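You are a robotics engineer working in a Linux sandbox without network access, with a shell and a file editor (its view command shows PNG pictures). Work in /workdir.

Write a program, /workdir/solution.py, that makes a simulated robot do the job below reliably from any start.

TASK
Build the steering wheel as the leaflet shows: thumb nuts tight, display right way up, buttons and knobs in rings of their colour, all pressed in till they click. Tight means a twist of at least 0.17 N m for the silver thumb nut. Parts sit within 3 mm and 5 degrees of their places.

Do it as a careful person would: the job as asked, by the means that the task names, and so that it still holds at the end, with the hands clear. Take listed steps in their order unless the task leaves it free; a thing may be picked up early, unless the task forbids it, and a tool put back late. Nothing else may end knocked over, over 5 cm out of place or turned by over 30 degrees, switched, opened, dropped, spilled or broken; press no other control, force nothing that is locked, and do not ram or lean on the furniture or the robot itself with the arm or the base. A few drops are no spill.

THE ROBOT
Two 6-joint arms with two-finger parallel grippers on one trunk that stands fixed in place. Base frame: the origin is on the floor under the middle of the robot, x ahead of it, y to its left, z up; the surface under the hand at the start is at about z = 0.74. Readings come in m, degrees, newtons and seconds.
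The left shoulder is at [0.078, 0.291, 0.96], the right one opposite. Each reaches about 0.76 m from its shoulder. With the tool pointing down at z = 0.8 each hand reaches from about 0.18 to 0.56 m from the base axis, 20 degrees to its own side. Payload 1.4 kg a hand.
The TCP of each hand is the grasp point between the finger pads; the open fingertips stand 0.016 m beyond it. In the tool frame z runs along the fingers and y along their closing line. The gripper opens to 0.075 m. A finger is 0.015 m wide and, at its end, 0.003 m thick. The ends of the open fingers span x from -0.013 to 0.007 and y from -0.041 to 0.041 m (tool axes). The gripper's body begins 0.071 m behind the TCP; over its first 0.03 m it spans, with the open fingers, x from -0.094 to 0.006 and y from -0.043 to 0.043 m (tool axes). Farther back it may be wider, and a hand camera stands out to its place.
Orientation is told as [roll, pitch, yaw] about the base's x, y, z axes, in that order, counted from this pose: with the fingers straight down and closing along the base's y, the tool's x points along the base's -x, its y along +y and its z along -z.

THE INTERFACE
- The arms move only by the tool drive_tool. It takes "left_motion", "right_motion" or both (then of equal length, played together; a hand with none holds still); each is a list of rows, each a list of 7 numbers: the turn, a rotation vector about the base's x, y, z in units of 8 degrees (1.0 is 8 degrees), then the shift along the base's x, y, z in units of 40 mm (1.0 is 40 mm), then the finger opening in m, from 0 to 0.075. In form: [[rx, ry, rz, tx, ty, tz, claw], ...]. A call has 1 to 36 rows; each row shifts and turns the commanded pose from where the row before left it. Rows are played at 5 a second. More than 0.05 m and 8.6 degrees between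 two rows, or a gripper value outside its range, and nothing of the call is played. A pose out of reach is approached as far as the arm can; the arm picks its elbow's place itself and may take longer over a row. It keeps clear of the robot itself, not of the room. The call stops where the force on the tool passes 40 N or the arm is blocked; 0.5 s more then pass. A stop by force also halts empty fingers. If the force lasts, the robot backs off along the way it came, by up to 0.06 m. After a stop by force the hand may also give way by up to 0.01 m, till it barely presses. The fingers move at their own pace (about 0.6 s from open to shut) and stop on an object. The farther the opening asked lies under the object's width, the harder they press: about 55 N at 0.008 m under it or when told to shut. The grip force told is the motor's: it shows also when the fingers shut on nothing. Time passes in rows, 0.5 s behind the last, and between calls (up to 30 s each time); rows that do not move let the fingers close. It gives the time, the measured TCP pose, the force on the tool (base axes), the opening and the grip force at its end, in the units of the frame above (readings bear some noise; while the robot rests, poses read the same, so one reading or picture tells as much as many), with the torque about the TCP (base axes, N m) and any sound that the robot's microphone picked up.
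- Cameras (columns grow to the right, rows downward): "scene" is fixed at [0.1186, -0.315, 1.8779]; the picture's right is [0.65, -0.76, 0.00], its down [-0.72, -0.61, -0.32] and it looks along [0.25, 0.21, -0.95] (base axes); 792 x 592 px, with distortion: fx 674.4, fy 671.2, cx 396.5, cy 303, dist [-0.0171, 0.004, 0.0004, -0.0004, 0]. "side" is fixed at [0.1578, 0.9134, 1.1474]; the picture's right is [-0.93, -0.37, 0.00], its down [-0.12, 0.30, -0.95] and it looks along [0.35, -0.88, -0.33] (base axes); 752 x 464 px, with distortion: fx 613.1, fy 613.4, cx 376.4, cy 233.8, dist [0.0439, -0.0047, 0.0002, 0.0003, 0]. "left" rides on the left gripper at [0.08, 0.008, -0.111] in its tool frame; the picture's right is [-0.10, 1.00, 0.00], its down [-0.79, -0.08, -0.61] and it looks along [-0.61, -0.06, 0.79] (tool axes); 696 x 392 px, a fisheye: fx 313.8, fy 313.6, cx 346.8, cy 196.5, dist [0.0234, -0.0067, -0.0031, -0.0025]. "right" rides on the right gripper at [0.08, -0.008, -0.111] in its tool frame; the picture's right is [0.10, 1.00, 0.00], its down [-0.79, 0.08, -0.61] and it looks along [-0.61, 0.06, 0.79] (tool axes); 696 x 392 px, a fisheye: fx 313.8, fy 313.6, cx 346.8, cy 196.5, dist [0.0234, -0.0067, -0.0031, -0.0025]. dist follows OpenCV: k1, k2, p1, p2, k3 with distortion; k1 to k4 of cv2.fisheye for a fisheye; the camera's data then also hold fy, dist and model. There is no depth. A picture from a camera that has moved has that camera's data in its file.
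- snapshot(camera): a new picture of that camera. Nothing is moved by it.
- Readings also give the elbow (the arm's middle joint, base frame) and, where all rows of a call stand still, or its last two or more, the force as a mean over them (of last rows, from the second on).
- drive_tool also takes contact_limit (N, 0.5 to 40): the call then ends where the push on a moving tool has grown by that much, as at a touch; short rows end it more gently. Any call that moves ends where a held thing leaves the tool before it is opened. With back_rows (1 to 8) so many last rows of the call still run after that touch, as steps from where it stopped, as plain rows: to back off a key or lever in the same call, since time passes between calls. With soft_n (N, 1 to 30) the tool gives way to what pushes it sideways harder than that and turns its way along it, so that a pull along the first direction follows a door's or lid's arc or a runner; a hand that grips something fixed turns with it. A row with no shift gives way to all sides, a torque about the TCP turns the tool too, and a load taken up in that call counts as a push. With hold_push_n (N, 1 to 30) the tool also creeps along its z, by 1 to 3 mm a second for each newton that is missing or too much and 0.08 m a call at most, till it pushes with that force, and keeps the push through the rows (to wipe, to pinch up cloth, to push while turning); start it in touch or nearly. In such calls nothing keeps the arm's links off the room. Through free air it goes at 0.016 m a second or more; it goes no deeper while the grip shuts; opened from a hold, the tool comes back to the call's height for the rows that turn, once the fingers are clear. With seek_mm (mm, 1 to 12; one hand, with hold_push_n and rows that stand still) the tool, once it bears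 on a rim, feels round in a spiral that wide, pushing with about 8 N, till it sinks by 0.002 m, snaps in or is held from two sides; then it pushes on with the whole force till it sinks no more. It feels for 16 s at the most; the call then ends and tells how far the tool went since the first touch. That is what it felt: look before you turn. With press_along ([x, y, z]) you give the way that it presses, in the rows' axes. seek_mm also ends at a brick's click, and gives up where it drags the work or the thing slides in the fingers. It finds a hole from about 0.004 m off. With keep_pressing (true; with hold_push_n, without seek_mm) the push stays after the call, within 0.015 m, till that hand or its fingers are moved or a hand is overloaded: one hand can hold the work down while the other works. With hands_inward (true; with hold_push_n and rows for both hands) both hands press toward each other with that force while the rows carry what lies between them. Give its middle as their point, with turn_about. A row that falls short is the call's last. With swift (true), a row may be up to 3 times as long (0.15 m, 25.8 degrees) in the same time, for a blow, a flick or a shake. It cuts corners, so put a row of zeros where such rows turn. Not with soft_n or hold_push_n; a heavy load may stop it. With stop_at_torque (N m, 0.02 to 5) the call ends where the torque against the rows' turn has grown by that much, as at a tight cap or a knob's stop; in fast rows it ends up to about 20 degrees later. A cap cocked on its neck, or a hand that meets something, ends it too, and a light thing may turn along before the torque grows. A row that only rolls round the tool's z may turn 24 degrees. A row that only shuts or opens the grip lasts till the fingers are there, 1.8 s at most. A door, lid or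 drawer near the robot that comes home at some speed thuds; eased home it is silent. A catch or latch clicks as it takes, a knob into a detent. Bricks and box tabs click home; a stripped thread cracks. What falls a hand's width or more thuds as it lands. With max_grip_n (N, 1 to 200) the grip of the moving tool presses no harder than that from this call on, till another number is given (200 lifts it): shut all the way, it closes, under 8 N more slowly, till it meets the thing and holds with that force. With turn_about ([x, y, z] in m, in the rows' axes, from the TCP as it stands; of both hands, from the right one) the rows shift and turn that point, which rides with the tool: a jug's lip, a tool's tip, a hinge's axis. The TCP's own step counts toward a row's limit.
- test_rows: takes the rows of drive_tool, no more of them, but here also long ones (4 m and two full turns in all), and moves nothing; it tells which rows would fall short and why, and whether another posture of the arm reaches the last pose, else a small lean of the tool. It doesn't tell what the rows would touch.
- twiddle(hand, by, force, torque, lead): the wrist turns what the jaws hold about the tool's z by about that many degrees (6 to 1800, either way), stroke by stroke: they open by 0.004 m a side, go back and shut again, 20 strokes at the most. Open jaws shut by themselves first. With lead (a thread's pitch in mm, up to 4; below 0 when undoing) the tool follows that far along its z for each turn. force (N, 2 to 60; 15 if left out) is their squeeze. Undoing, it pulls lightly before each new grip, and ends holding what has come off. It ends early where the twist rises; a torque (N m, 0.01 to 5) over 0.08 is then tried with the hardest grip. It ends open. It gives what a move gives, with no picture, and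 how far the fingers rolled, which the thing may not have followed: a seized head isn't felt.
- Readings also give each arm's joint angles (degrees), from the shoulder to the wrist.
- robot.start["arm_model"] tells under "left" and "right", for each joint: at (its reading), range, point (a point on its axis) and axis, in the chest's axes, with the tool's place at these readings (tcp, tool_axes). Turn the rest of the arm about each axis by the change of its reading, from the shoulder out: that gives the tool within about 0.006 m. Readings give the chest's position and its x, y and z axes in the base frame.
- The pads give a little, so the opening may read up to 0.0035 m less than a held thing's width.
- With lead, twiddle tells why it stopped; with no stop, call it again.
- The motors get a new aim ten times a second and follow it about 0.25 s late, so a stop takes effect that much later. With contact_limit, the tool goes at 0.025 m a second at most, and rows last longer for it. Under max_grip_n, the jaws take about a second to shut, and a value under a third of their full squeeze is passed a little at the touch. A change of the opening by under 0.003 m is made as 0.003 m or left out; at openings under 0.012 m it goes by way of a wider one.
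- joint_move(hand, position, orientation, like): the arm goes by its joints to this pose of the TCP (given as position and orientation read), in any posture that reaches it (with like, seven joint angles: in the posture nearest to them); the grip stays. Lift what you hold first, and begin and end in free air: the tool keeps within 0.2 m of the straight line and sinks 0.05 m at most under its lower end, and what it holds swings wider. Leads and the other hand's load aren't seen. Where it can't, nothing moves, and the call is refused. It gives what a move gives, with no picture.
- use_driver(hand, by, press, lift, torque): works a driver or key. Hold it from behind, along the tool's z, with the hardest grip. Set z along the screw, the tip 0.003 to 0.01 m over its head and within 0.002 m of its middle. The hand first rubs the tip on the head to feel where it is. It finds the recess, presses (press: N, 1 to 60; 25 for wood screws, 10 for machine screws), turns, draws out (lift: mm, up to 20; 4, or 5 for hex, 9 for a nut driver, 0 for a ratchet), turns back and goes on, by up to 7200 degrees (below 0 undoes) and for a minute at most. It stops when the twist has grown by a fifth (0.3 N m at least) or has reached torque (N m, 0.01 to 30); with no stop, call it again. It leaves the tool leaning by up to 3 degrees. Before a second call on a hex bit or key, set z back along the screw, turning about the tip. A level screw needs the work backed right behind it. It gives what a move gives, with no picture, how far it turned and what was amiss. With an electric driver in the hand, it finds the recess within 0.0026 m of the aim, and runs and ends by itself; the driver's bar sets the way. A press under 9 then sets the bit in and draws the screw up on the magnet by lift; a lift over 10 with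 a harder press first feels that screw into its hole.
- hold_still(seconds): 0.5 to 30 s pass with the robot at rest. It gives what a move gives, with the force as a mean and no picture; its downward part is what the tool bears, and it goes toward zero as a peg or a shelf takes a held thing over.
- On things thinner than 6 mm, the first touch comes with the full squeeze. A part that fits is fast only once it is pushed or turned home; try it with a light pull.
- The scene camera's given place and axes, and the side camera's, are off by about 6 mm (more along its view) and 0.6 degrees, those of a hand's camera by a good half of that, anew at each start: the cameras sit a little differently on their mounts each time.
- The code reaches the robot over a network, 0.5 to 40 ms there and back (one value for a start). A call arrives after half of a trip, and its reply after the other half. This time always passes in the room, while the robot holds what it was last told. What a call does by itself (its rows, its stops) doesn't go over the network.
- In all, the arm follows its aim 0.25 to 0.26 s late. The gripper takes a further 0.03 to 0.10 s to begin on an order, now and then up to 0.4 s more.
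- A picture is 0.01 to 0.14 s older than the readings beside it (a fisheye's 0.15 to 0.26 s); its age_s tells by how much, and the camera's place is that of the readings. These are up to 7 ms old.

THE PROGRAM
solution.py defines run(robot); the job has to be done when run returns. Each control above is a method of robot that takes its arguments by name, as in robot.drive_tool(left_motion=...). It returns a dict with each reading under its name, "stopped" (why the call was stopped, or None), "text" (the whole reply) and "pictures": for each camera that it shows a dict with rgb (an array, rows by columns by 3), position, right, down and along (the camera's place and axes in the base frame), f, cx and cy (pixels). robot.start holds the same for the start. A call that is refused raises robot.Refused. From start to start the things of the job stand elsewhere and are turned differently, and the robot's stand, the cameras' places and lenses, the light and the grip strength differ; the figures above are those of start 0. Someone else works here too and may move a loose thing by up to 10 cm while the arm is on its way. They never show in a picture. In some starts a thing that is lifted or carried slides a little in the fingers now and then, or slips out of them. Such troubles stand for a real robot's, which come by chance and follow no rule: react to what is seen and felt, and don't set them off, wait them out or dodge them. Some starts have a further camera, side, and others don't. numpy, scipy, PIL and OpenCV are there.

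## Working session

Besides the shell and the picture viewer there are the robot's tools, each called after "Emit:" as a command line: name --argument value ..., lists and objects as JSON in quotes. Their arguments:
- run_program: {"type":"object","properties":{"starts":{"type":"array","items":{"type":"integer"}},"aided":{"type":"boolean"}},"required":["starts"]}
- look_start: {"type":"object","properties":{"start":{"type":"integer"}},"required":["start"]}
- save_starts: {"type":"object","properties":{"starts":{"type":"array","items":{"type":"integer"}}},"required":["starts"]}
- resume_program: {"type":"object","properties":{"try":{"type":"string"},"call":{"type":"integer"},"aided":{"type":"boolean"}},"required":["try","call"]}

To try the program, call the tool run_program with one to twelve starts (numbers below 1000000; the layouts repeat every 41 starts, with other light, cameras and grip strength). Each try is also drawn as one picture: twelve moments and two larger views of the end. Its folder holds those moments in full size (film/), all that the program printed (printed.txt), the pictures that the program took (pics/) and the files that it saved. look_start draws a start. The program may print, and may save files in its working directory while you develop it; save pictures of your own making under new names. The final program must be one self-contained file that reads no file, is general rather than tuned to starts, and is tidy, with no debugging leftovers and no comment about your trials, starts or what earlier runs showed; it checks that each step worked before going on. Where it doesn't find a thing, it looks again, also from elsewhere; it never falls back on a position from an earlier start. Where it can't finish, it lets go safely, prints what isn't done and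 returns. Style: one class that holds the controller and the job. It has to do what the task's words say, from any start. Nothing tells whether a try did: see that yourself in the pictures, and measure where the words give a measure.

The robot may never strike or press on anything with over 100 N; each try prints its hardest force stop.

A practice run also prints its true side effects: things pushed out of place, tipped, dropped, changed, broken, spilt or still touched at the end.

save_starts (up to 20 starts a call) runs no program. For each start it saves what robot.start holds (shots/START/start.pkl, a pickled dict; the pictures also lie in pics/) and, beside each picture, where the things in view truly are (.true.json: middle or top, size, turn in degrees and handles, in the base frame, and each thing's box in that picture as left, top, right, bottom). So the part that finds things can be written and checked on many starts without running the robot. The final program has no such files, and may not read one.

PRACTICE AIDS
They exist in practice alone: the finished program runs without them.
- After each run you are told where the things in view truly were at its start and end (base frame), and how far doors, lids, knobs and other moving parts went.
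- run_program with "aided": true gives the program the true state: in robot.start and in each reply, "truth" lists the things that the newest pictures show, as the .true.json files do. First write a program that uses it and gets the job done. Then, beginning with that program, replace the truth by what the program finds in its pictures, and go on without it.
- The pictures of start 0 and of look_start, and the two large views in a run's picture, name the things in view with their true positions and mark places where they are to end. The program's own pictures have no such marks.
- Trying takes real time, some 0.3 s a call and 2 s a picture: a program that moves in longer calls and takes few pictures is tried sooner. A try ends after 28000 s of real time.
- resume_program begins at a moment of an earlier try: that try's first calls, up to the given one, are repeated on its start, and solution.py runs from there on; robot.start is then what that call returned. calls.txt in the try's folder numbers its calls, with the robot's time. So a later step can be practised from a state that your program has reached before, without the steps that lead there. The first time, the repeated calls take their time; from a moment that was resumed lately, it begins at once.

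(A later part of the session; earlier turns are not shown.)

```bash
cd /workdir; cat src/p7_core.py
```

```text
# ---------------------------------------------------------------- the controller and the job

PLAY, PLAY_MEMORY, BACKLASH = math.radians(0.35), math.radians(60), math.radians(0.12)
DETOUR, SEATING_EASE, LONGEST_DRAW = 0.7, 0.22, 0.036
TOUR = ((-51, 0.27, -40), (-45, 0.36, 0), (-35, 0.58, 0), (0, 0.55, 0), (30, 0.4, 0), (-8, 0.38, 0), (10, 0.19, 70))  # angle, reach, yaw
OFFSETS, STAND = np.diag(np.radians([0.5, 0.5, 0.5, 4, 1.7, 2]) ** 2), spread_of(2.5, 2.5, 2.5, 0, 0, 0)
FIT_NOISE = spread_of(0.25, 0.25, 0.25, 0.12, 0.12, 0.12)
SLIDE = spread_of(4, 0.7, 4, 2, 9, 3)


def lever(point, origin):
    """Turns a step about origin into the same step about point."""
    matrix = np.eye(6)
    matrix[:3, 3:] = np.cross(np.eye(3), point - origin).T
    return matrix


def upright(T):
    U, _, V = np.linalg.svd(T[:3, :3])
    return pose(T[:3, 3], U @ V)


def eased(length):
    """The shares of a way of this length after each row; no row goes farther than 1, and the first and last go less."""
    count = 1
    while True:
        speeds = np.minimum(np.minimum(np.arange(1, count + 1) / 2.0, np.arange(count, 0, -1) / 4.0), 1.0)
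        if speeds.sum() >= length:
            return np.cumsum(speeds) / speeds.sum()
        count += 1


def row_length(step):
    return max(np.linalg.norm(step[:3]) / 0.04, math.degrees(np.linalg.norm(step[3:])) / 8, 1e-6)


def count_near(places, point):
    return sum(np.linalg.norm(place - point) < 0.035 for place in places)


class Trouble(Exception):
    """A step did not come off."""


class WheelBuilder:
    """Keeps one Kalman filter over the arms' errors, the cameras' mounts and the things' poses, and does the job."""

    def __init__(self, robot):
        self.robot, self.reading = robot, robot.start
        self.fixtures, self.parts = make_fixtures(), make_parts()
        self.things = {item["name"]: item for item in self.fixtures + self.parts}
        self.known, self.seated, self.done, self.efforts, self.blocks = set(), {}, [], [], []
        self.parked, self.calibrated, self.brought, self.clicked = set(), set(), set(), set()
        self.overturned, self.misfits, self.lost, self.drawn = set(), set(), set(), {}
        self.bare = np.zeros(GRID.shape[:2], bool)
        self.failed_holds, self.tried_places = ({name: [] for name in self.things} for _ in range(2))
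        self.false_places, self.empty_places = [], []
        self.patience, self.unseated = dict.fromkeys(self.things, 20), dict.fromkeys(self.things, 0)
        self.held, self.random = None, np.random.default_rng(0)
        self.opening = {hand: min(max(self.reading[hand + "_grip_width"], 0.0), WIDE_OPEN) for hand in HANDS}
        self.value, self.carrier, self.slot, self.spread = {}, {}, {}, np.zeros((0, 0))
        self.told_mount, self.angles, self.aim = {}, {}, {}
        for hand in HANDS:
            told = told_tool(self.reading, hand)
            self.angles[hand], self.aim[hand] = arm_angles(hand, told), told
            self.told_mount[hand] = inverse(told) @ upright(told_camera(self.reading["pictures"][hand]))
            self.believe(hand + " offset", np.radians([0, 0, 0.6, 0, 0, 0]), OFFSETS)
            self.believe(hand + " stand", np.r_[-1.5 * MM * UP, 0, 0, 0], STAND)
            self.believe(hand + " play", np.zeros(6), np.eye(6) * PLAY ** 2)
            self.believe(hand + " camera", self.told_mount[hand], spread_of(3.5, 2.5, 4, 0.3, 0.3, 0.3), hand)
            self.believe(hand + " fingers", np.eye(4), spread_of(0.1, 0.1, 0.1, 0.05, 0.05, 0.05), hand)

    # ------------------------------------------------------------ what is believed

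    def believe(self, name, value, spread, carrier=None, anchor=None):
        """Starts afresh on six unknowns: joint errors, or a pose in the room or in the carrier's tool frame.
        A pose with an anchor is known against that one."""
        if name not in self.slot:
            self.slot[name] = slice(len(self.spread), len(self.spread) + 6)
            self.spread = np.pad(self.spread, (0, 6))
        rows = self.sensitivity(anchor, value[:3, 3]) if anchor else np.zeros((6, len(self.spread)))
        slot, shared = self.slot[name], rows @ self.spread
        self.spread[slot, :], self.spread[:, slot] = shared, shared.T
        self.spread[slot, slot] = shared @ rows.T + spread
        self.value[name], self.carrier[name] = value, carrier

    def loosen(self, name, spread):
        self.spread[self.slot[name], self.slot[name]] += spread

    def joint_error(self, hand):
        return self.value[hand + " offset"] + self.value[hand + " play"]

    def stand(self, hand):
        """How far an arm is shifted: its joints' offsets turn the tool, but leave it in place amid its reach."""
        read, true = arm_pose(hand, MIDDLE_ANGLES + np.outer((0, 1), self.value[hand + " offset"]))[0][:, :3, 3]
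        return self.value[hand + " stand"][:3] + read - true

    def true_arm(self, hand, angles):
        return arm_pose(hand, angles + self.joint_error(hand), self.stand(hand))

    def read_angles(self, hand, poses):
        """What the joints read when the tool truly is at these poses."""
        return arm_angles(hand, poses, self.stand(hand)) - self.joint_error(hand)

    def tool(self, hand):
        return self.true_arm(hand, self.angles[hand])[0]

    def base(self):
        """The thing that the seats are measured from."""
        return "wheel plate" if "wheel plate" in self.seated else "jig"

    def seat_of(self, part):
        return self.value[self.base()] @ inverse(self.things[self.base()].get("seat", np.eye(4))) @ part["seat"]

    def where(self, name):
        if name in self.seated:
            return self.seat_of(self.things[name])
        carrier = self.carrier[name]
        return self.value[name] if carrier is None else self.tool(carrier) @ self.value[name]

    def resting(self, part):
        """Where a part is, also a loose nut that only looks the right way up; a round part that lies is taken to have its x downward."""
        T = self.where(part["name"]) @ (NUT_OVERTURNED if part["name"] in self.overturned - self.misfits else np.eye(4))
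        return T @ spin("z", heading(-T[2, :2]) * lies(part, T))

    def centre(self, item):
        return carry(self.where(item["name"]), middle_of(item))

    def nearer_hand(self, item):
        return min(HANDS, key=lambda hand: np.linalg.norm(self.centre(item) - shoulder_of(hand)))

    def sensitivity(self, name, point):
        """How all the unknowns move a point that rides on this pose."""
        rows, carrier = np.zeros((6, len(self.spread))), self.carrier[name]
        frame = np.eye(3)
        if carrier is not None:
            tool, axes = self.true_arm(carrier, self.angles[carrier])
            middle, middle_axes = self.true_arm(carrier, MIDDLE_ANGLES)
            rows[:, self.slot[carrier + " offset"]] = rows[:, self.slot[carrier + " play"]] = joint_effects(axes, point)
            rows[:3, self.slot[carrier + " offset"]] -= joint_effects(middle_axes, middle[:3, 3])[:3]
            rows[:3, self.slot[carrier + " stand"]] = np.eye(3, 6)
            frame = tool[:3, :3]
        rows[:, self.slot[name]] = lever(point, self.where(name)[:3, 3]) @ np.kron(np.eye(2), frame)
        return rows

    def take_reading(self, reply):
        self.reading, heard = reply, str(reply.get("heard"))
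        for hand in HANDS:
            self.follow(hand, told_tool(reply, hand))
        if "pop" in heard:
            self.clicked -= self.under_the_fingers()
        elif "snap" in heard or "click" in heard:
            self.clicked |= self.under_the_fingers()

    def under_the_fingers(self):
        """The part that a sound came from: a snap is one going home, and a pop one coming loose again."""
        pads = np.array([carry(self.tool(hand), PAD) for hand in HANDS])
        gaps = {part["name"]: np.linalg.norm(carry(self.seat_of(part), corners_of(part["shape"]))[:, None] - pads, axis=2).min()
                for part in self.parts if part["kind"] in CLICKING and part["name"] in self.brought}
        return {name for name, gap in gaps.items() if gap == min(gaps.values()) < 0.04}

    def follow(self, hand, told):
        """The arm is now read at this pose; the farther it went, the less is known of the play in its joints."""
        angles = arm_angles(hand, told)
        moved = np.maximum(abs(angles - self.angles[hand]) - math.radians(0.1), 0.0)
        kept, slot = math.exp(-np.linalg.norm(moved) / PLAY_MEMORY), self.slot[hand + " play"]
        self.value[hand + " play"] = self.value[hand + " play"] * kept
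        self.spread[slot, :] *= kept
        self.spread[:, slot] *= kept
        self.loosen(hand + " play", np.diag((1 - kept ** 2) * PLAY ** 2 + np.minimum(moved, BACKLASH) ** 2))
        self.angles[hand] = angles

    # ------------------------------------------------------------ measuring in pictures

    def settle(self, seconds):
        self.take_reading(self.robot.hold_still(seconds=seconds))

    def snap(self, camera):
        if camera in HANDS and self.angles[camera][2] < math.radians(-35):
            self.settle(0.7)
        picture = self.robot.snapshot(camera=camera)["pictures"][camera]
        if camera in HANDS:
            self.follow(camera, upright(told_camera(picture)) @ inverse(self.told_mount[camera]))
        elif camera + " camera" not in self.value:
            self.believe(camera + " camera", upright(told_camera(picture)), spread_of(7, 7, 10, 0.6, 0.6, 0.6))
        return {**make_view(picture, self.where(camera + " camera"), self.own_solids(camera)), "name": camera}

    def own_solids(self, camera):
        """The parts of the robot that may stand in a camera's way."""
        solids = list(SHELF)
        for hand in HANDS:
            tool, axes = self.true_arm(hand, self.angles[hand])
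            solids += moved_shape(tool, gripper_solids(self.reading[hand + "_grip_width"]))
            if hand != camera:
                solids += link_solids(axes) + moved_shape(tool, [prism(rectangle(-94, 103, -45, 45), -190, -90)])
        return solids

    def things_screens(self, but=None):
        return [planes for name in sorted(self.known - {but}) for planes in screens_of(self.things[name]["shape"], self.where(name))]

    def screens(self, view, but=None):
        """The planes of the solids that may hide a thing from a view's camera."""
        own = [] if but == view["name"] + " fingers" else self.own_solids(view["name"])
        return [body["planes"] for body in own] + self.things_screens(but)

    def relation(self, view, name):
        """How the unknowns move a thing against a view's camera, and the covariance of that."""
        point = self.where(name)[:3, 3]
        rows = self.sensitivity(name, point) - self.sensitivity(view["name"] + " camera", point)
        return rows, rows @ self.spread @ rows.T + spread_of(0.05, 0.05, 0.05, 0.02, 0.02, 0.02)

    def measure(self, view, name, shape=None, tries=0):
        """Fits a thing's edges to a view within what is known of it, beginning there and at so many random poses around."""
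        T, view["camera"] = self.where(name), self.where(view["name"] + " camera")
        (rows, doubt), screens = self.relation(view, name), self.screens(view, name)
        distance = np.linalg.norm(T[:3, 3] - view["camera"][:3, 3])
        reach = int(np.clip(2.5 * math.sqrt(np.trace(doubt[:3, :3])) * view["picture"]["f"] / distance, 5, 26))
        starts = [nudge(T, step) for step in [np.zeros(6), *self.random.multivariate_normal(np.zeros(6), doubt, tries)]]
        fits = [fit_shape(view, shape or shape_at(self.things[name], T), T, doubt, screens, reach, start) for start in starts]
        most = max(fit["count"] for fit in fits)
        for fit in fits:
            step, whole = step_between(T, fit["pose"]), min(fit["count"] / (0.85 * most), 1.0) if fit["count"] >= 20 else 0.0
            fit.update(rows=rows, doubt=doubt, step=step, merit=fit["share"] * whole - 0.004 * step @ np.linalg.solve(doubt, step))
        return max(fits, key=lambda fit: fit["merit"])

    def accept(self, fit):
        """Lets a fit correct all that is believed."""
        rows, doubt, information = fit["rows"], fit["doubt"], fit["information"]
        tempered = np.linalg.solve(np.eye(6) + information @ FIT_NOISE, information)
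        surprise = np.linalg.solve(np.eye(6) + information @ FIT_NOISE, (inverse(doubt) + information) @ fit["step"])
        damping, gain = inverse(np.eye(6) + tempered @ doubt), self.spread @ rows.T
        change = gain @ damping @ surprise
        self.spread = self.spread - gain @ damping @ tempered @ gain.T
        self.spread = (self.spread + self.spread.T) / 2
        for name, slot in self.slot.items():
            value = self.value[name]
            self.value[name] = value + change[slot] if value.ndim == 1 else nudge(value, change[slot])

    def observe(self, view, name, slack=np.zeros((6, 6)), least=0.45, shape=None):
        """Measures a thing, which may have moved by the slack. If enough of it shows, believes the result and gives its merit."""
        fit = self.measure(view, name, shape)
        if fit["merit"] < 0.85 and fit["count"]:
            self.loosen(name, slack)
            wider = self.measure(view, name, shape, 12)
            small = name in self.things and is_round(self.things[name]) and self.carrier[name]
            if wider["merit"] > (max(fit["merit"] + 0.2, 0.82) if small else max(fit["merit"] + 0.08, least)):
                fit = wider
            else:
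                self.loosen(name, -slack)
        if fit["merit"] <= least:
            return 0.0
        self.accept(fit)
        return fit["merit"]

    def see(self, hand, name):
        """Measures a thing with a hand's camera; if it does not show, once more when the arm has come to rest."""
        if self.observe(self.snap(hand), name):
            return True
        self.settle(1.0)
        self.loosen(hand + " play", np.eye(6) * PLAY ** 2)
        return self.observe(self.snap(hand), name, least=0.6) > 0

    # ------------------------------------------------------------ finding things

    def tops(self, part):
        """The level tops that a part may lie on: those of loose plates only if it has gone astray."""
        names = [name for name in sorted(self.known - {part["name"]})
                 if name in self.seated or "seat" not in self.things[name] or part["name"] in self.lost]
        return [(self.where(name), self.things[name]["top"]) for name in names
                if "top" in self.things[name] and self.where(name)[2, 2] > 0.99]

    def decoys(self, look):
        """Solids on which something else looks like this: the leaflet's pictures, and rings like a nut or an overturned button."""
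        shapes = {"leaflet": self.things["leaflet"]["shape"], "wheel plate": RING_DISCS * look.get("like_a_ring", False)}
        return [planes for name in sorted(self.known & set(shapes)) for planes in screens_of(shapes[name], self.where(name))]

    def boards(self):
        return [item for item in self.fixtures if "sockets" in item and item["name"] in self.known]

    def sockets(self, item):
        """Where a part may stand in holes: on a board, or at its seat once it has been brought there."""
        places = [self.where(board["name"]) @ T for board in self.boards() for kind, T in board["sockets"] if kind == item.get("kind")]
        return places + ([self.seat_of(item) @ shift(z=item["proud"] / 2)] if item["name"] in self.brought else [])

    def candidates(self, view, item, near=None):
        """The poses that a thing may have in a view, each with a score for its colours and its edges."""
        view["camera"] = self.where(view["name"] + " camera")
        screens, found = self.screens(view, item["name"]), []
        tops = self.tops(item) if "seat" in item else ()
        for look, sockets in [(item, self.sockets(item))] + ([(item["second look"], ())] if "second look" in item else []):
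            for option in sightings(view, look, tops, sockets, near, self.decoys(look)):
                rivals = sum(other["rest"] == option["rest"] and other["item"] is look for other in found)
                if (len(found) < 10 or rivals < 3) and not is_hidden(option, screens):
                    found.append(with_edges(option, screens, 10 if near else 6))
        found.sort(key=lambda option: -option["score"])
        if item["name"] in self.lost and not is_round(item) and found and found[0]["share"] < 0.75:
            starts = found[:4] + [{**found[0], "pose": self.where(item["name"])}] * bool(near)
            found += [with_edges(leaning(option, self.random), screens, 10 if near else 6) for option in starts]
        return found

    def discount(self, sighting):
        """Below 1 where the fingers have failed before, unless the thing shows plainly, and for a part that has proved not to sit."""
        name, centre = sighting["item"]["name"], centre_of(sighting)
        holds = [hold[:3, 3] for _, hold in self.failed_holds[name]]
        failures = 0.7 ** count_near(self.false_places, centre) * 0.8 ** count_near(holds, centre)
        unseated = min(self.unseated[name], 2) * (sighting["rest"] == IN_SOCKET)
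        return failures ** np.clip((0.95 - sighting["score"]) / 0.3, 0.15, 1.0) * 0.75 ** unseated

    def credit(self, sighting, overview):
        """A sighting's score, less if it is partly covered or not to be trusted, or if the view from above speaks against it."""
        view, item = sighting["view"], sighting["item"]
        shown = seen_at(view, view["open"], carry(sighting["pose"], item["halo"])).mean() if "core" in item else 1.0
        credit = sighting["score"] * (0.4 + 0.6 * shown) * self.discount(sighting)
        credit *= 0.7 ** count_near(self.empty_places, centre_of(sighting))
        if item["name"] in self.lost and view is not overview:
            points, colour, _ = item["paint"][0]
            points, near = carry(sighting["pose"], points), cv2.dilate(colours_of(overview)[colour], np.ones((9, 9)))
            covered = np.any([hidden(overview["camera"][:3, 3], points, planes, 2 * MM) for planes in self.things_screens()], axis=0)
            credit *= 1 - 0.6 * (seen_at(overview, overview["open"] * (1 - near), points) * ~covered).mean()
        return credit

    def spot(self, view, overview, items, earlier):
        """Looks for these things in a view, the large ones first, and believes the best of these sightings and the earlier ones."""
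        self.known -= {item["name"] for item in items}
        chosen = {}
        for _, group in itertools.groupby(items, lambda item: (item.get("kind") is None, item.get("kind") == "plate")):
            options, taken = [], []
            for item in group:
                kept = [{**earlier[item["name"]], "pose": self.where(item["name"])}] if item["name"] in earlier else []
                if not kept or kept[0]["credit"] < item["clear"]:
                    options += [{**option, "credit": self.credit(option, overview)} for option in self.candidates(view, item)
                                if option["score"] > 0.4]
                options += kept
            for option in sorted(options, key=lambda option: -option["credit"]):
                name, apart = option["item"]["name"], all(np.linalg.norm(centre_of(option) - place) > 0.028 for place in taken)
                if name not in chosen and apart and not is_hidden(option, self.things_screens()):
                    if option["view"] is view:
                        self.note(view, option)
                    self.known.add(name)
                    chosen[name] = option
                    taken.append(centre_of(option))
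        return chosen

    def forget(self, part, place):
        """The part is not at this place, where it was seen."""
        self.known.discard(part["name"])
        self.lost.add(part["name"])
        self.empty_places.append(place)

    def note(self, view, sighting):
        name, leans = sighting["item"]["name"], sighting["rest"] == LEANING
        tilt = 9 if leans or lies(sighting["item"], sighting["pose"]) else 0.2
        if sighting["item"].get("kind") == "nut" and name in self.value and sighting["pose"][:3, 2] @ self.where(name)[:3, 2] < -0.7:
            self.overturned ^= {name}
        self.believe(name, sighting["pose"], spread_of(25, 25, 8 if leans else 0.4, tilt, tilt, 9))
        self.known.add(name)
        rows, doubt = self.relation(view, name)
        firm = sighting["information"] + inverse(spread_of(3, 3, 3, 30, 30, 30))
        self.accept({"rows": rows, "doubt": doubt, "information": firm, "step": np.zeros(6)})

    def look_at(self, hand, target, yaw=0.0, pitch=10.0, distance=0.2):
        """A view of a point from the hand's camera, taken as nearly from this way and distance as the arm can."""
        yaws, pitches, distances = combinations(range(-120, 121, 15), range(-20, 61, 10), distance * np.array([1, 1.2, 1.5, 2]))
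        leans = tool_pose((0, 0, 0), heading(target - shoulder_of(hand)) + yaws, pitches)
        cameras = leans @ self.value[hand + " camera"]
        poses = pose(target - unit(cameras[:, :3, 2] - 0.25 * cameras[:, :3, 1]) * distances[:, None] - cameras[:, :3, 3]) @ leans
        ease = self.ease(hand, shift(z=-0.02) @ poses, WIDE_OPEN, self.obstacles())
        eyes, solids = (poses @ self.value[hand + " camera"])[:, :3, 3], self.things_screens()
        covered = sum(hidden(target, eyes, planes, margin) for planes in solids for margin in (0.0, 0.02))
        covered += 3 * is_behind_shelf(eyes, target)
        cost = 3.0 * covered + ((yaws - yaw) / 40) ** 2 + ((pitches - pitch) / 35) ** 2 + ((distances - distance) / 0.08) ** 2
        cost += 100 * np.maximum(0.5 - ease, 0)
        self.opening[hand] = WIDE_OPEN
        if ease[cost.argmin()] > 0:
            self.travel(hand, poses[cost.argmin()])
        return self.snap(hand)

    def take_turn(self, hand):
        """Makes room for this hand and, the first time, learns its errors from several views of the work."""
        self.park(other(hand))
        if hand not in self.calibrated and "jig" in self.known:
            middle = (0, -0.025, 0.03) if self.base() == "jig" else (0, 0, 0.085)
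            for yaw, pitch, distance in ((0, 0, 0.3), (45, 20, 0.24), (80, -10, 0.28), (0, 35, 0.22), (-45, 20, 0.24), (-80, -10, 0.26)):
                view = self.look_at(hand, carry(self.where("jig"), middle), yaw, pitch, distance)
                self.observe(view, hand + " fingers", least=0.3, shape=finger_edges(self.reading[hand + "_grip_width"]))
                if self.observe(view, self.base()):
                    self.calibrated.add(hand)

    def distrust(self, hand):
        """Has this hand learn its errors anew."""
        self.calibrated.discard(hand)
        self.loosen(hand + " offset", 0.2 * OFFSETS)
        self.loosen(hand + " stand", STAND)

    def views_of_the_bench(self):
        """Views that show the whole bench between them: from above with the arms aside, then under the wheel and all round."""
        for hand in HANDS:
            self.park(hand)
        yield self.snap("scene")
        for hand, ahead in itertools.product(HANDS, (0.065, -0.02) * ("wheel plate" in self.seated)):
            self.take_turn(hand)
            yield self.look_at(hand, carry(self.where("jig"), (-0.1 * side_of(hand), ahead, 0)), -70 * side_of(hand), 25, 0.22)
        for hand, (angle, reach, yaw) in itertools.product(HANDS, TOUR):
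            self.take_turn(hand)
            target = shoulder_of(hand) * (1, 1, 0) + carry(spin("z", angle * side_of(hand)), (reach, 0, TABLE))
            yield self.look_at(hand, target, yaw * side_of(hand), 0, 0.33)
            if angle == 0:
                yield self.snap("scene")

    def search(self, items):
        """Looks all over the bench until each of these things has shown clearly."""
        self.known -= {item["name"] for item in items}
        best, overview = {}, None
        for view in self.views_of_the_bench():
            overview = view if view["name"] == "scene" else overview
            best = self.spot(view, overview, items, best)
            if view is overview:
                bench = (seen_at(view, colours_of(view)["bench"], GRID) > 0.5).astype(np.uint8)
                self.bare |= cv2.morphologyEx(bench, cv2.MORPH_CLOSE, np.ones((25, 25))) > 0
            if all(item["name"] in best and best[item["name"]]["credit"] >= item["clear"] for item in items):
                return

    def riders(self, board):
        """The names of the parts on a board."""
        top = [(self.where(board["name"]), board["top"])]
        loose = self.known - {*self.seated, *(item["name"] for item in self.fixtures)}
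        return [name for name in sorted(loose) if top_under(self.where(name)[:3, 3], top)[0] > TABLE]

    def take_along(self, names, move):
        for name in names:
            self.value[name] = move @ self.value[name]

    def keep_track(self, view, item):
        """Measures a thing that parts stand in; a loose board that does not show where it was may have been moved, and they with it."""
        if not self.observe(view, item["name"], least=0.6) and "sockets" in item:
            T, riders = self.where(item["name"]), self.riders(item)
            options = [option for option in self.candidates(view, item, (T[:3, 3], 0.1)) if option["pose"][:3, 0] @ T[:3, 0] > 0.5]
            best = max(options, key=lambda option: option["score"], default=None)
            if best and min(best["score"], best["share"]) > 0.6:
                self.note(view, best)
                self.take_along(riders, self.where(item["name"]) @ inverse(T))

    def inspect(self, hand, part):
        """Looks closely at a part until two views agree on it, and at what is around it."""
        name, target = part["name"], self.centre(part)
        distance = 0.19 + np.linalg.norm(corners_of(part["shape"]), axis=1).max()
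        polls = [[{"pose": self.where(name), "score": 0.15}]]
        self.known.discard(name)

        def votes(option):
            return [max((other["score"] for other in poll if alike(part, other["pose"], option["pose"])), default=0.0) for poll in polls]

        for yaw in (40, -40, 0, 80):
            view = self.look_at(hand, target, yaw, 10, distance)
            for item in self.boards() + [self.things[self.base()]]:
                if np.linalg.norm(self.centre(item) - target) < 0.2:
                    self.keep_track(view, item)
            polls.append([{**option, "score": option["score"] * self.discount(option)}
                          for option in self.candidates(view, part, (target, 0.13))
                          if option["share"] >= 0.45 * (part["kind"] in CLICKING)])
            best = max(polls[-1], key=lambda option: sum(votes(option)) + option["score"] / 10, default={"score": 0.0})
            if best["score"] > 0.4:
                if not (name in self.known and alike(part, best["pose"], self.where(name)) and self.observe(view, name)):
                    self.note(view, best)
                target = self.centre(part)
                rival = max((sum(votes(option)) for option in polls[-1] if option["rest"] != best["rest"]
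                             and not alike(part, option["pose"], best["pose"])), default=0.0)
                if sum(vote > 0.4 for vote in votes(best)) > 1 and (name not in self.lost or rival < sum(votes(best)) - 0.25):
                    break
        if name not in self.known:
            self.forget(part, target)
            raise Trouble(f"the {name} is not where it was")
        if (self.failed_holds[name] or name in self.lost) and not is_round(part):
            self.observe(view, name, spread_of(3, 3, 4, 12, 12, 5), least=0.7)
        for item in self.parts:
            if item["name"] in self.known - {name, *self.seated} and np.linalg.norm(self.centre(item) - target) < 0.07:
                self.observe(view, item["name"], least=0.6)
```

```bash
cd /workdir; cat src/p5_parts.py
```

```text
# ---------------------------------------------------------------- the things of the job
# The jig's frame has its origin on the table under the hub, x to the right and y away from the robot.
# A part's frame has its origin on the face that comes to rest, with z up.

TABLE = 0.74
STUDS = ((27, 10), (-27, 10), (0, -26))
STUD_TIP = 82
DARK = np.array([-0.7, -0.7, -0.7])
SILVER = ((0.8, 0.8, 1.2), (-7, 0, 7))
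WOOD = (5, 0, -5)
RINGS = {"white": (-62, 36), "blue": (62, 36), "yellow": (-65, 72), "orange": (65, 72), "red": (-98, 62),
         "green": (98, 62), "purple": (-54, -36), "gold": (54, -36)}
KNOBS = ("purple", "gold")
BUTTONS = tuple(colour for colour in RINGS if colour not in KNOBS)
CLICKING = ("button", "knob", "display", "grip")
RING_CONTRAST = {"red": (2, 0, 0), "yellow": (0.9, 0.9, 0), "white": (0.5, 0.5, 0.5), "green": (0, 2, 0),
                 "orange": (1.4, 0, 0), "blue": (0, 0, 2), "purple": (1, 0, 1.5), "gold": (0.9, 0.9, 0)}
CAP_CONTRAST = {"red": (2, -2, 0), "yellow": (0.7, 0.7, -1.4), "white": SILVER, "green": (-2, 2, 0),
                "orange": (1.3, 0, -1.3), "blue": (-1, 0, 1), "purple": (0, -1.5, 1.5), "gold": (0.7, 0.7, -1.4)}
LIGHT_GROUNDS = ("bench", "wood", "white", "red")
ANY_TURN = tuple(range(0, 360, 15))
RING_DISCS = [prism(circle(x, y, 8, 8), 3, 4) for x, y in RINGS.values()]
NUT_OVERTURNED = shift(z=12.5 * MM) @ spin("y", 180)


def holes(centres, radius, z, contrast=(-1, -1, -1)):
    return [mark(circle(x, y, radius), z, contrast, 0.005) for x, y in centres]


def box_outline(half_x, half_y, radius):
    return rounded(rectangle(radius - half_x, half_x - radius, radius - half_y, half_y - radius), radius)


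def turned_body(profile, contrast):
    """A convex body of revolution from pairs of radius and height."""
    return solid(np.concatenate([at_height(circle(0, 0, radius), z) for radius, z in profile]), contrast, 0.005)


def lying(height, axis="y", tilt=0.0, odds=1.0):
    """A way to rest on a level top, and how readily it is believed."""
    return shift(z=height * MM) @ spin(axis, tilt), odds


def holds(places, lows, pitches=np.arange(-28, 57, 4)):
    """Tool poses for these pinches at all pitches, with the fingers' lowest point at each of the heights; the first is the best."""
    index, low, pitch = combinations(range(len(places)), lows, pitches)
    x, y, yaw, width, slant = np.array([(*middle, *more) for middle, *more in places])[index.astype(int)].T
    leans = tool_pose((0, 0, 0), yaw, pitch) @ pose(-PAD)
    return {"poses": shift(x * MM, y * MM, low * MM - lowest(leans, FINGER_TIPS)) @ leans, "widths": width * MM,
            "fault": slant / 50 + np.hypot(x, y) / 400 + (pitch - 8) ** 2 / 4000 + (low != lows[0]), "lying": np.zeros(len(x), bool)}


def some(ways, chosen):
    return {key: column[chosen] for key, column in ways.items()}


def overhang(ways):
    """How far the fingertips of these holds reach under the part's lower face."""
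    return np.maximum(abs(ways["poses"][:, 2, 1]) * ways["widths"] / 2 - lowest(ways["poses"], FINGER_TIPS), 0.0)


def one_way(T, width):
    return {"poses": T[None], "widths": np.array([width])}


def corner_holds(outline, low):
    """Pinches from each corner of a rounded triangle to the side that lies opposite, square to it or at a slant."""
    points, places = along_loop(at_height(outline, 0), 0.5)[0][:, :2], []
    for (corner, facing), slant in itertools.product(zip(STUDS, (-53.1, 53.1, 0)), range(-24, 25, 8)):
        frame = spin("z", facing + slant)[:2, :2]
        across, along = ((points - corner) @ frame).T
        near, far = along[abs(across) < 7].min(), along[abs(across) < 7].max()
        if far - near < 66:
            places += [(corner + frame[:, 1] * (near + far) / 2, facing + slant + flip, far - near, slant ** 2 / 8) for flip in (0, 180)]
    return holds(places, [low])


def round_holds(radius, height, low):
    """Ways to hold a round part that stands, and one that lies with its x downward; the steepest of these can seat it."""
    yaw, pitch = np.array([(0, pitch) for pitch in range(54, 111, 4)] + [(180, -pitch) for pitch in range(46, 103, 4)]).T
    leans, steep = tool_pose((0, 0, 0), yaw, pitch), (0 < pitch) & (pitch < 78)
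    tips, z = carry(leans, FINGER_TIPS), height / 2 * MM - carry(leans, [PAD])[:, 0, 2]
    z = np.where(steep, np.maximum(z, 1.2 * MM - tips[..., 2].min(1)), z)
    on_its_side = {"poses": shift((radius - 1.8) * MM - tips[..., 0].max(1), 0, z) @ leans, "widths": np.full(len(z), 2 * radius * MM),
                   "fault": 0.3 + steep * (pitch - 58) ** 2 / 400, "lying": np.ones(len(z), bool)}
    return joined(holds([((0, 0), yaw, 2 * radius, 0) for yaw in ANY_TURN], [low]), on_its_side)


def long_holds(width):
    return holds([((x, 0), yaw, width, abs(x)) for x in (0, -12, 12) for yaw in (0, 180)], [2.5])


def flat_holds(thickness):
    """Pinches on the top and between the pins of a long part that lies on its side."""
    roll, yaw = combinations((90, -90), (0, 180))
    poses = shift(z=thickness / 2 * MM) @ spin("x", roll) @ tool_pose((0, 0, 0), yaw, 0) @ pose(-PAD)
    return {"poses": poses, "widths": np.full(4, thickness * MM), "fault": np.zeros(4), "lying": np.ones(4, bool)}


def leaning_holds(width, height, overlap=4.5):
    """Pinches from the foot of a block's near side to its far upper edge, for a hand that leans to reach far.
    A slight lean does not last, for the fingers turn the block square."""
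    roll, yaw, pitch, skew, short = combinations(range(4, 23, 2), (0, 180), (24, 30, 36, 40, 44, 48, 50, 53), (0, 4, 8), (0, 13, 25))
    cos, sin = np.cos(np.radians(roll)), np.sin(np.radians(roll))
    foot = np.minimum((height * cos - width * sin - overlap) / cos, 2.5)
    near, far = np.maximum(foot, 0) * sin - width / 2 * cos, width / 2 * cos + height * sin
    leans = touching(tool_pose((0, 0, 0), yaw, pitch))
    poses = spin("x", roll) @ shift(0, (near + far) / 2 * MM, (width / 2 * sin + foot * cos) * MM) @ leans
    ahead = np.sign(poses[:, 0, 2])
    fault = 0.2 + (roll < 8) + (roll / 25) ** 2 + (pitch - 8) ** 2 / 8000 + skew / 100 + (short / 50) ** 2
    return {"poses": shift(-ahead * short * MM) @ spin("z", skew * ahead) @ poses, "widths": (far - near + skew / 8) * MM,
            "fault": fault, "lying": np.zeros(len(roll), bool)}


def joined(*tables):
    return {key: np.concatenate([ways[key] for ways in tables]) for key in tables[0]}


def skin_of(item):
    """Points all over a small part; a long one is taken without its pins."""
    if is_round(item):
        corners = corners_of(item["shape"])
        return np.linspace(corners, corners * (1, 1, 0) + item["core"], 4).reshape(-1, 3)
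    corners = item["shape"][0]["points"]
    section = corners[ConvexHull(corners[:, 1:]).vertices] * (0, 1, 1)
    section = np.concatenate([section, along_loop(section, 3 * MM)[0]])
    return np.linspace(*(section + (sign * (corners[:, 0].max() - 3 * MM), 0, 0) for sign in (1, -1)), 45).reshape(-1, 3)


def rough_holds(item, T, floor):
    """Pinches on a part at T from any side and at a slant, as deep as the floor lets them go."""
    long, skin = is_long(item), skin_of(item)
    yaw, pitch, roll, outward = combinations(range(0, 360, 6 if long else 12), (-32, -16, 0, 16, 30, 38, 44, 49),
                                             range(-40, 41, 4), range(1 + long))
    poses = inverse(T) @ tool_pose(carry(T, item["core"]), yaw, pitch, roll) @ pose(-PAD)
    line = abs(poses[:, :3, 1])
    along, up = np.degrees(np.arctan2(line[:, [0, 2]].T, [np.hypot(line[:, 1], line[:, 2]), np.hypot(line[:, 1], line[:, 0] * (not long))]))
    poses[:, 0, 3] -= outward * np.sign(poses[:, 0, 2]) * np.maximum(skin[:, 0].max() - (10 + 0.5 * along) * MM, 0.0)
    fault = (pitch - 8) ** 2 / 4000 + roll ** 2 / 1500 + 0.2 * outward
    fit, overturned = np.maximum(*(joint_room(arm_angles(hand, T @ poses @ shift(z=-0.035))) for hand in HANDS)) > -4, T[2, 2] < -0.75
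    if long:
        between_pins = (up > 78) & (along < 10) & (outward == 0) & (0 <= pitch) & (pitch <= 30) & item["holds"]["lying"].any()
        fit &= (along < (30 if floor > TABLE else 54)) & ((up < item["slant"]) | between_pins)
        fault += (along / (18 if floor > TABLE else 45)) ** 2 + 2 * (up / item["slant"]) ** 2 * ~between_pins
        fault += overturned * np.where((outward > 0) & (pitch > 40), (along / 15) ** 2 - pitch / 25, 1.0)
    else:
        fit &= (pitch < -30) | (pitch > 40) | (not overturned)
        fault += np.minimum(up, 90 - up) / 90
    best = np.flatnonzero(fit)[np.argsort(fault[fit])[:3000]]
    poses, fault, leans = poses[best], fault[best], T @ poses[best]
    x, y, z = np.moveaxis(carry(inverse(poses), skin).astype(np.float32), -1, 0)
    lifts = unit(leans[:, 2, :3] * (1, 0, 1))
    across = (unit(poses[:, :3, 1] * (not long, 1, 1)) @ skin.T).astype(np.float32)

    def reaches(values, rise):
        """The extremes of these values among the points that the fingers cover when they have risen by so much."""
        u, w = x - (rise * lifts[:, 0])[:, None], 15.5 * MM - z + (rise * lifts[:, 2])[:, None]
        covered = (w > np.maximum(0.2 * (4.5 * MM - u), 0)) & (u < 7 * MM) & (u > -4 * MM - 0.87 * w)
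        return np.array([np.where(covered, sign * values, -1.0).max(1) for sign in (1, -1)])

    rise = 0.0
    for _ in range(2):
        sides = reaches(y, rise - 1 * MM)
        widths, middles = sides.sum(0), (sides[0] - sides[1]) / 2
        tips = lowest(leans @ shift(y=middles), FINGER_TIPS) - abs(leans[:, 2, 1]) * opening_for(leans, widths) / 2
        rise = np.maximum(floor - 0.5 * MM - tips, 0.0) / np.linalg.norm(leans[:, 2, :3:2], axis=1)
    missed = [(np.array([across.max(1), -across.min(1)]) - reaches(across, rise + margin * MM)).max(0) / MM for margin in (2.0, 5.0)]
    ways = {"poses": poses @ pose(rise[:, None] * lifts) @ shift(y=middles), "widths": widths,
            "fault": fault + 0.15 * np.minimum(missed[1], 4)}
    return some(ways, (widths < WIDE_OPEN - 0.007) & (missed[0] < 1.5))


def thing(name, shape, paint, around, rests, turns=(0,), **more):
    """A thing's edges, its colours, points just off it, its ways to rest and the turns that leave it the same."""
    return {"name": name, "shape": shape, "paint": paint, "halo": around, "turns": turns, "rests": [T for T, _ in rests],
            "odds": [odds for _, odds in rests], "proud": 0.0, "lay": [0], "clear": 0.68, "shows": 0.5, **more}


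def jig():
    base, hub, label = rectangle(-139.8, 139.8, -85.1, 39.5), circle(0, 0, 37, 48), rectangle(-30.3, 30.3, -82.9, -69.4)
    shape = [wall(base, 0, 7, ((-2.2, 0, 1.2), (-3, 0, 3))), mark(label, 7, (1.6, 0.4, -0.6)), wall(hub, 34, 40, SILVER, 0.012),
             prism(base, 0, 6.8), prism(circle(0, 0, 36.5), 34, 39.8), prism(circle(0, 0, 27), 7, 34)]
    shape += [prism(circle(x, -52.4, 6), 7, 58, ((1.5, 1, 0), (-5, 0, 6))) for x in (-105.4, 105.4)]
    shape += [prism(circle(x, y, 3, 8), 40, STUD_TIP) for x, y in STUDS]
    shape += [prism(circle(x, y, 6.5, 8), 7, 10) for x in (-128, 128) for y in (-74, 28)]
    paint = [patch(base, 7, "grey", 1, 4, [circle(0, 0, 50), label]), patch(hub, 40, "white", 0.6)]
    spikes = np.array([(x, y, STUD_TIP) for x, y in STUDS] + [(x, -52.4, 58) for x in (-105.4, 105.4)]) * MM
    return thing("jig", shape, paint, halo(base, 3, (6, 12, 20)), [lying(0)], top=(base, 7, "grey"), spikes=spikes, clear=0.58)


def board(name, half_x, half_y, height, radius, centres, sockets, covered=()):
    """A wooden board with holes that parts stand in."""
    outline = rectangle(-half_x, half_x, -half_y, half_y)
    shape = [prism(outline, 0, height, WOOD, 0.02)] + holes(centres, radius, height)
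    return thing(name, shape, [patch(outline, height, "wood", 1, 3, covered)], halo(outline, height / 2, (7, 13, 22)),
                 [lying(0)], top=(outline, height, "wood"),
                 sockets=[(kind, shift(x * MM, y * MM, height * MM) @ spin("z", yaw)) for kind, x, y, yaw in sockets])


def rack():
    centres = [(x, 0) for x in range(-120, 121, 48)]
    return board("rack", 140, 20, 18, 6.3, centres, [("button", x, y, 0) for x, y in centres])


def tray():
    centres = [(-95, 20), (-95, -20), (-37, 20), (-37, -20), (35, 32), (85, 32), (30, -32), (90, -32)]
    sockets = [("grip", -95, 0, 90), ("grip", -37, 0, 90), ("display", 60, 32, 0), ("knob", 30, -32, 0), ("knob", 90, -32, 0)]
    return board("tray", 120, 60, 12, 3.8, centres, sockets, [rectangle(15, 105, 5, 60)])


def leaflet():
    sheet, rest = rectangle(-210, 210, 0, 297), lying(3, "x", 60)
    panels = [rectangle(112, 190, 18, 68), rectangle(20, 85, 28, 68), rectangle(-185, -125, 212, 232), rectangle(125, 178, 216, 238)]
    bench, _, _ = patch(rectangle(-210, 210, -30, 0), 1, "bench")
    paint = [patch(panel, 0, "dark") for panel in panels] + [patch(sheet, 0, "paper", 2, 4, panels)]
    return thing("leaflet", [prism(sheet, -4, 0, SILVER, 0.02)], paint + [(carry(inverse(rest[0]), bench), "bench", 2)],
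                 halo(panels[0], 0, 12), [rest], ground="paper", clear=0.44)


def paddle_bar():
    outline = mirrored([(8.8, -37.7), (14.3, -35.3), (34.1, -18.6), (39.2, -15.1), (46.6, -12.8), (76, -10), (78.3, -32.8),
                        (80.9, -34.9), (95.3, -30.4), (97.8, -22.8), (97.9, 24.8), (95.4, 32.7), (81.7, 37), (78.4, 36.3),
                        (76.5, 16.5), (37.4, 22)])
    pieces = (rectangle(-98, -77, -34, 36), rectangle(77, 98, -34, 36), rectangle(-77, 77, -11, 19),
              np.array([(-38, -11), (-10, -37), (10, -37), (38, -11)]))
    shape = [wall(outline, 0, 4, (-0.9, 0, 0.9), 0.012)] + holes(STUDS, 3.45, 4, (1.2, 0, -1.2))
    lobes = [((x, y), yaw, 20, 0) for x in (-87.5, 87.5) for y in (-23, 27) for yaw in (90, -90)]
    return thing("paddle bar", shape + [prism(piece, 0.5, 3.9) for piece in pieces], [patch(outline, 4, "blue")],
                 halo(outline, 2, (4, 8)), [lying(22), lying(0, odds=0.8)], kind="plate", depth=(STUD_TIP - 40) * MM, seat=shift(z=40 * MM),
                 holds=holds(lobes, [-5, 0.7]), lay=[], blocks=rectangle(-62, 62, -31, 31))


def wheel_plate():
    outline = mirrored([(39.4, -61.8), (74.8, -62), (88.6, -63.2), (100.5, -65.7), (110.5, -67.4), (119.8, -63.4), (128, -56.7),
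                        (130.3, -44.9), (130.9, -9.3), (130.2, 28.2), (128.1, 52.1), (121.5, 66.7), (112.2, 80.4),
                        (97.2, 85.7), (78.8, 89.1), (39.4, 89.7)])
    shape, paint = [wall(outline, 0, 4, DARK), prism(outline * 0.98, 0.5, 3.9)], [patch(outline, 4, "rubber", 1, 4)]
    for colour, (x, y) in RINGS.items():
        outer, inner = (14.5, 10.9) if colour in KNOBS else (11.25, 7.4)
        contrast = np.array(RING_CONTRAST[colour])
        shape += [mark(circle(x, y, outer, 32), 4, contrast), mark(circle(x, y, inner, 32), 4, -contrast)]
        paint.append((at_height(circle(x, y, (outer + inner) / 2, 10), 4) * MM, colour, 0.06))
    rims = [((x, -8), yaw, 29.5, 0) for x in (-115, 115) for yaw in (90, -90)]
    return thing("wheel plate", shape, paint, halo(outline, 2, (5, 10, 18)), [lying(22), lying(0, odds=0.8)], top=(outline, 4, "black"),
                 kind="plate", depth=(STUD_TIP - 58) * MM, seat=shift(z=58 * MM), holds=holds(rims, [-5, 0.7]), lay=[],
                 blocks=rectangle(-57, 57, -61, 61), clear=0.57)


def triangle(name, colour, height, seat, low):
    """A three-cornered plate. A silver one shows white only where it faces up, for its upright faces mirror the bench."""
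    outline, silver = rounded(STUDS, 9.25, 24), colour == "white"
    body = prism(outline, 0, height) if silver else prism(outline, 0, height, (1.2, -1.2, 0), 0.008)
    shape = [mark(outline, height, SILVER, 0.008), body] if silver else [body]
    on_edge = [(shift(z=gap * MM) @ spin("x", 90) @ spin("z", yaw), 0.65) for gap, yaw in ((19.3, 180), (24.9, 53.1), (24.9, -53.1))]
    item = thing(name, shape + holes(STUDS, 3.35, height), [patch(outline, height, colour, 1, 2, [circle(*stud, 3) for stud in STUDS])],
                 halo(outline, height * 0.7, 6), [lying(0), *on_edge * (not silver)], top=(outline, height, colour), kind="plate",
                 depth=(STUD_TIP - seat) * MM, seat=shift(z=seat * MM), holds=corner_holds(outline, low))
    if not silver:
        return item
    corners, rims = at_height(np.array(STUDS), 0), []
    for start, end in zip(corners, np.roll(corners, -1, 0)):
        side = np.array([start, end, end + height * UP, start + height * UP]) + 9.25 * np.cross(unit(end - start), UP)
        rims.append({**shape[0], "points": side * MM})
    return with_second_look(item, [(np.concatenate([halo(outline, z, 0.5) for z in (3, height - 3)]), "paper", 1)],
                            [(T, 1.15) for T, _ in on_edge], shape=shape[1:] + rims,
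                            halo=np.concatenate([halo(outline, z, 0)[::2] for z in (-6, height + 6)]))


def thumb_nut(number):
    outline = circle(0, 0, 11.22, 24)
    shape = [mark(outline, 12.5, SILVER, 0.005), prism(outline, 0, 12.5)] + holes([(0, 0)], 3.04, 12.5)
    paint = [patch(outline, 12.5, "white", 1, 1.5, [circle(0, 0, 3.5)]), patch(circle(0, 0, 1.6), 12.2, "dark", 0.4, 0)]
    return thing(f"thumb nut {number + 1}", shape, paint, halo(outline, 8, 7), [lying(0), lying(11, "y", 90, 0.75)], ANY_TURN,
                 kind="nut", depth=12 * MM, proud=6 * MM, seat=shift(*np.r_[STUDS[number], 70] * MM), holds=round_holds(11, 12.5, 2.5),
                 core=6.3 * MM * UP, lay=[0, 1], shows=0.8, like_a_ring=True)


def with_second_look(item, paint, rests, **more):
    """A part that shows other colours when it lies upside down, or on another ground."""
    return {**item, "second look": {**item, "paint": paint, "rests": [T for T, _ in rests], "odds": [odds for _, odds in rests], **more}}


def button(colour):
    shape = [turned_body([(8.88, 0), (8.88, 9.1), (6, 12.55)], CAP_CONTRAST[colour]),
             turned_body([(4.6, -11.9), (5.48, -10.9), (5.48, 0)], (-1, -1, 0))]
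    item = thing(colour + " button", shape, [(ball(6, 6.5), colour, 1), (ball(3.3, -7.5), "dark", 0.5)], ball(17, 6.5),
                 [lying(9, "y", 90), lying(8.6, "y", 73), lying(12.1, odds=0.85)], ANY_TURN,
                 kind="button", depth=12 * MM, proud=1 * MM, seat=shift(*np.r_[RINGS[colour], 62] * MM), holds=round_holds(9, 9.3, 2),
                 core=4.7 * MM * UP)
    near_side = np.concatenate([at_height(circle(0, 0, 7.3)[7:14], z) for z in (0.5, 4, 7.5)]) * MM
    paint = [(near_side, colour.replace("white", "paper"), 1), (ball(3.8, -7), "dark", 0.7)]
    return with_second_look(item, paint, [lying(13.1, "y", 180)], halo=ball(18, 3), like_a_ring=True)


def knob(colour):
    shape = [turned_body([(11.1, 0), (11.1, 11.3), (8.6, 14)], CAP_CONTRAST[colour]), prism(circle(0, 0, 4, 8), -8, 0)]
    return thing(colour + " knob", shape, [patch(circle(0, 0, 11), 7, colour)], ball(20, 7),
                 [lying(8), lying(11.1, "y", 90, 0.8), lying(8.4, "y", 49, 0.8), lying(14, "y", 180, 0.85)], ANY_TURN,
                 kind="knob", depth=8 * MM, proud=1 * MM, seat=shift(*np.r_[RINGS[colour], 62] * MM), holds=round_holds(11, 11.3, 2.5),
                 core=5.7 * MM * UP, lay=[0, 1])


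def display():
    outline, screen = box_outline(41, 21.5, 3), rectangle(-35.1, 35.1, -16.15, 10.75)
    shape = [prism(outline, 0, 15.5, (-0.7, -0.7, 0), 0.025), {**mark(screen, 15.5, (0, 1, 0), 0.006), "swells": 0.0}]
    paint = [patch(screen, 15.5, "screen"), patch(outline, 15.5, "dark", 1, 1.2, [screen])]
    on_edge = [lying(21.5, "x", tilt, 0.7) for tilt in (90, -90)]
    item = thing("display", shape + [prism(circle(x, 0, 3, 8), -8, 0) for x in (-25, 25)], paint, halo(outline, 10, 5),
                 [lying(8), lying(7.3, "x", 23, 0.9), lying(7.3, "x", -23, 0.9), *on_edge],
                 kind="display", depth=8 * MM, proud=1.5 * MM, seat=shift(0, 62 * MM, 62 * MM),
                 holds=joined(long_holds(44), leaning_holds(44, 16), flat_holds(15.5)), core=8 * MM * UP, slant=23, pins=25)
    return with_second_look(item, [patch(outline, 0, "rubber", 1, 3)], [lying(15.5, "x", 180, 0.7), *on_edge], seen_on=LIGHT_GROUNDS)


def grip(side):
    corner = 5.7 * unit(np.array([(1, 0, 0), (0, 1, 0), (0, 0, 1), (1, 1, 1), *itertools.permutations((0.87, 0.5, 0))]))
    body = np.concatenate([(corner + (40.7, 8.3, 3.5)) * signs for signs in itertools.product((1, -1), repeat=3)]) + 9.2 * UP
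    shape = [solid(body, ((-3.2, 0, 2.5), (1.2, 1.2, 1.2)), 0.008)] + [prism(circle(x, 0, 2.8, 8), -8, 0, DARK, 0.003) for x in (-20, 20)]
    outline = box_outline(46, 14, 3)
    paint = [patch(outline, 9.2, "rubber", 1, 3), (np.array([(x, 0, z) for x in (-20, 20) for z in (-3.5, -6)]) * MM, "rubber", 0.2)]
    rests = [lying(8), lying(7.6, "x", 42, 0.95), lying(14, "x", 90, 0.95), lying(18.4, "x", 180, 0.85)]
    item = thing(side + " grip", shape, paint, halo(outline, 9.2, 7), rests, (0, 180),
                 kind="grip", depth=8 * MM, proud=1.5 * MM, seat=shift(-116 * MM * side_of(side), -10 * MM, 62 * MM) @ spin("z", 90),
                 holds=joined(long_holds(28), flat_holds(18.4)), core=9.2 * MM * UP, slant=50, pins=20, seen_on=LIGHT_GROUNDS, shows=0.8)
    return with_second_look(item, [patch(outline, 9.2, "slate", 1, 3)], rests, seen_on=("black",))


def make_fixtures():
    return [jig(), rack(), tray(), leaflet()]


def make_parts():
    """The parts in the leaflet's order, each with its seat on the jig and the ways to hold it."""
    plates = [paddle_bar(), triangle("spacer", "white", 14, 44, 3), wheel_plate(), triangle("clamp plate", "red", 8, 62, 1.2)]
    return (plates + [thumb_nut(number) for number in range(3)] + [button(colour) for colour in BUTTONS]
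            + [knob(colour) for colour in KNOBS] + [display()] + [grip(side) for side in HANDS])


def shape_at(item, T):
    """The edges that a thing shows at a pose."""
    return item.get("second look", item)["shape"] if abs(T[2, 2]) < 0.3 else item["shape"]


def corners_of(shape):
    return np.concatenate([feature["points"] for feature in shape])


def middle_of(item):
    return item["paint"][0][0].mean(0)


def is_round(item):
    return item["turns"] is ANY_TURN


def is_long(item):
    return "core" in item and not is_round(item)


def facing(item, poses, eye):
    """These poses of a thing; a long part is rolled about its core to face the eye."""
    if not is_long(item):
        return poses
    _, y, z = (np.einsum("ij,ijk->ik", eye - poses[:, :3, 3], poses[:, :3, :3]) - item["core"]).T
    return poses @ pose(item["core"]) @ spin("x", np.degrees(np.arctan2(-y, z))) @ pose(-item["core"])


def lies(item, T):
    """Whether a round part is on its side."""
    return is_round(item) & (abs(T[..., 2, 2]) < 0.75)


def alike(item, A, B):
    """Whether two poses of a thing are much the same."""
    agreement = (A[:3, :3] * (B @ spin("z", item["turns"]))[:, :3, :3]).sum(2)
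    return (np.linalg.norm(carry(A, middle_of(item)) - carry(B, middle_of(item))) < 0.018
            and ((agreement[:, 0] > 0.8) & (agreement[:, 2] > 0.975)).any())


def squared(item, T, width):
    """A part's pose T in the tool's frame once the fingers have shut to this width; None if that fits none of its holds."""
    ways = item["holds"]
    misfit = abs(ways["widths"] - 1 * MM - width)
    if misfit.min() > 2 * MM:
        return None
    if is_round(item):
        T = T @ spin("z", heading(T[1, :2]) - 90)
        T = T @ spin("z", 180 * (T[2, 0] < 0))
    lines = ways["poses"][:, :3, 1] @ T[:3, :3].T
    apart = np.linalg.norm(carry(T @ ways["poses"], [PAD])[:, 0] - PAD, axis=1)
    best = np.argmin(np.arccos(np.clip(lines[:, 1], -1, 1)) + 10 * apart + 0.25 * (misfit / MM) ** 2)
    if is_long(item) and unit(T[1, 1:3]) @ unit(ways["poses"][best, 1:3, 1]) < 0.55:
        return None
    axis = np.cross(lines[best], (0, 1, 0))
    T = pose(PAD, turn(unit(axis) * math.atan2(np.linalg.norm(axis), lines[best, 1]))) @ pose(-PAD) @ T
    return shift(y=-(T @ ways["poses"][best])[1, 3]) @ T


def boxes_of(shape, T):
    """Boxes around the solids of a shape."""
    yaw, faces = heading(T[:3, 1]), [T[:3, 2]] * int(0.1 < T[2, 2] < 0.9999)
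    return [box_around(carry(T, feature["points"]), yaw, faces) for feature in shape if feature["kind"] == "solid"]
```

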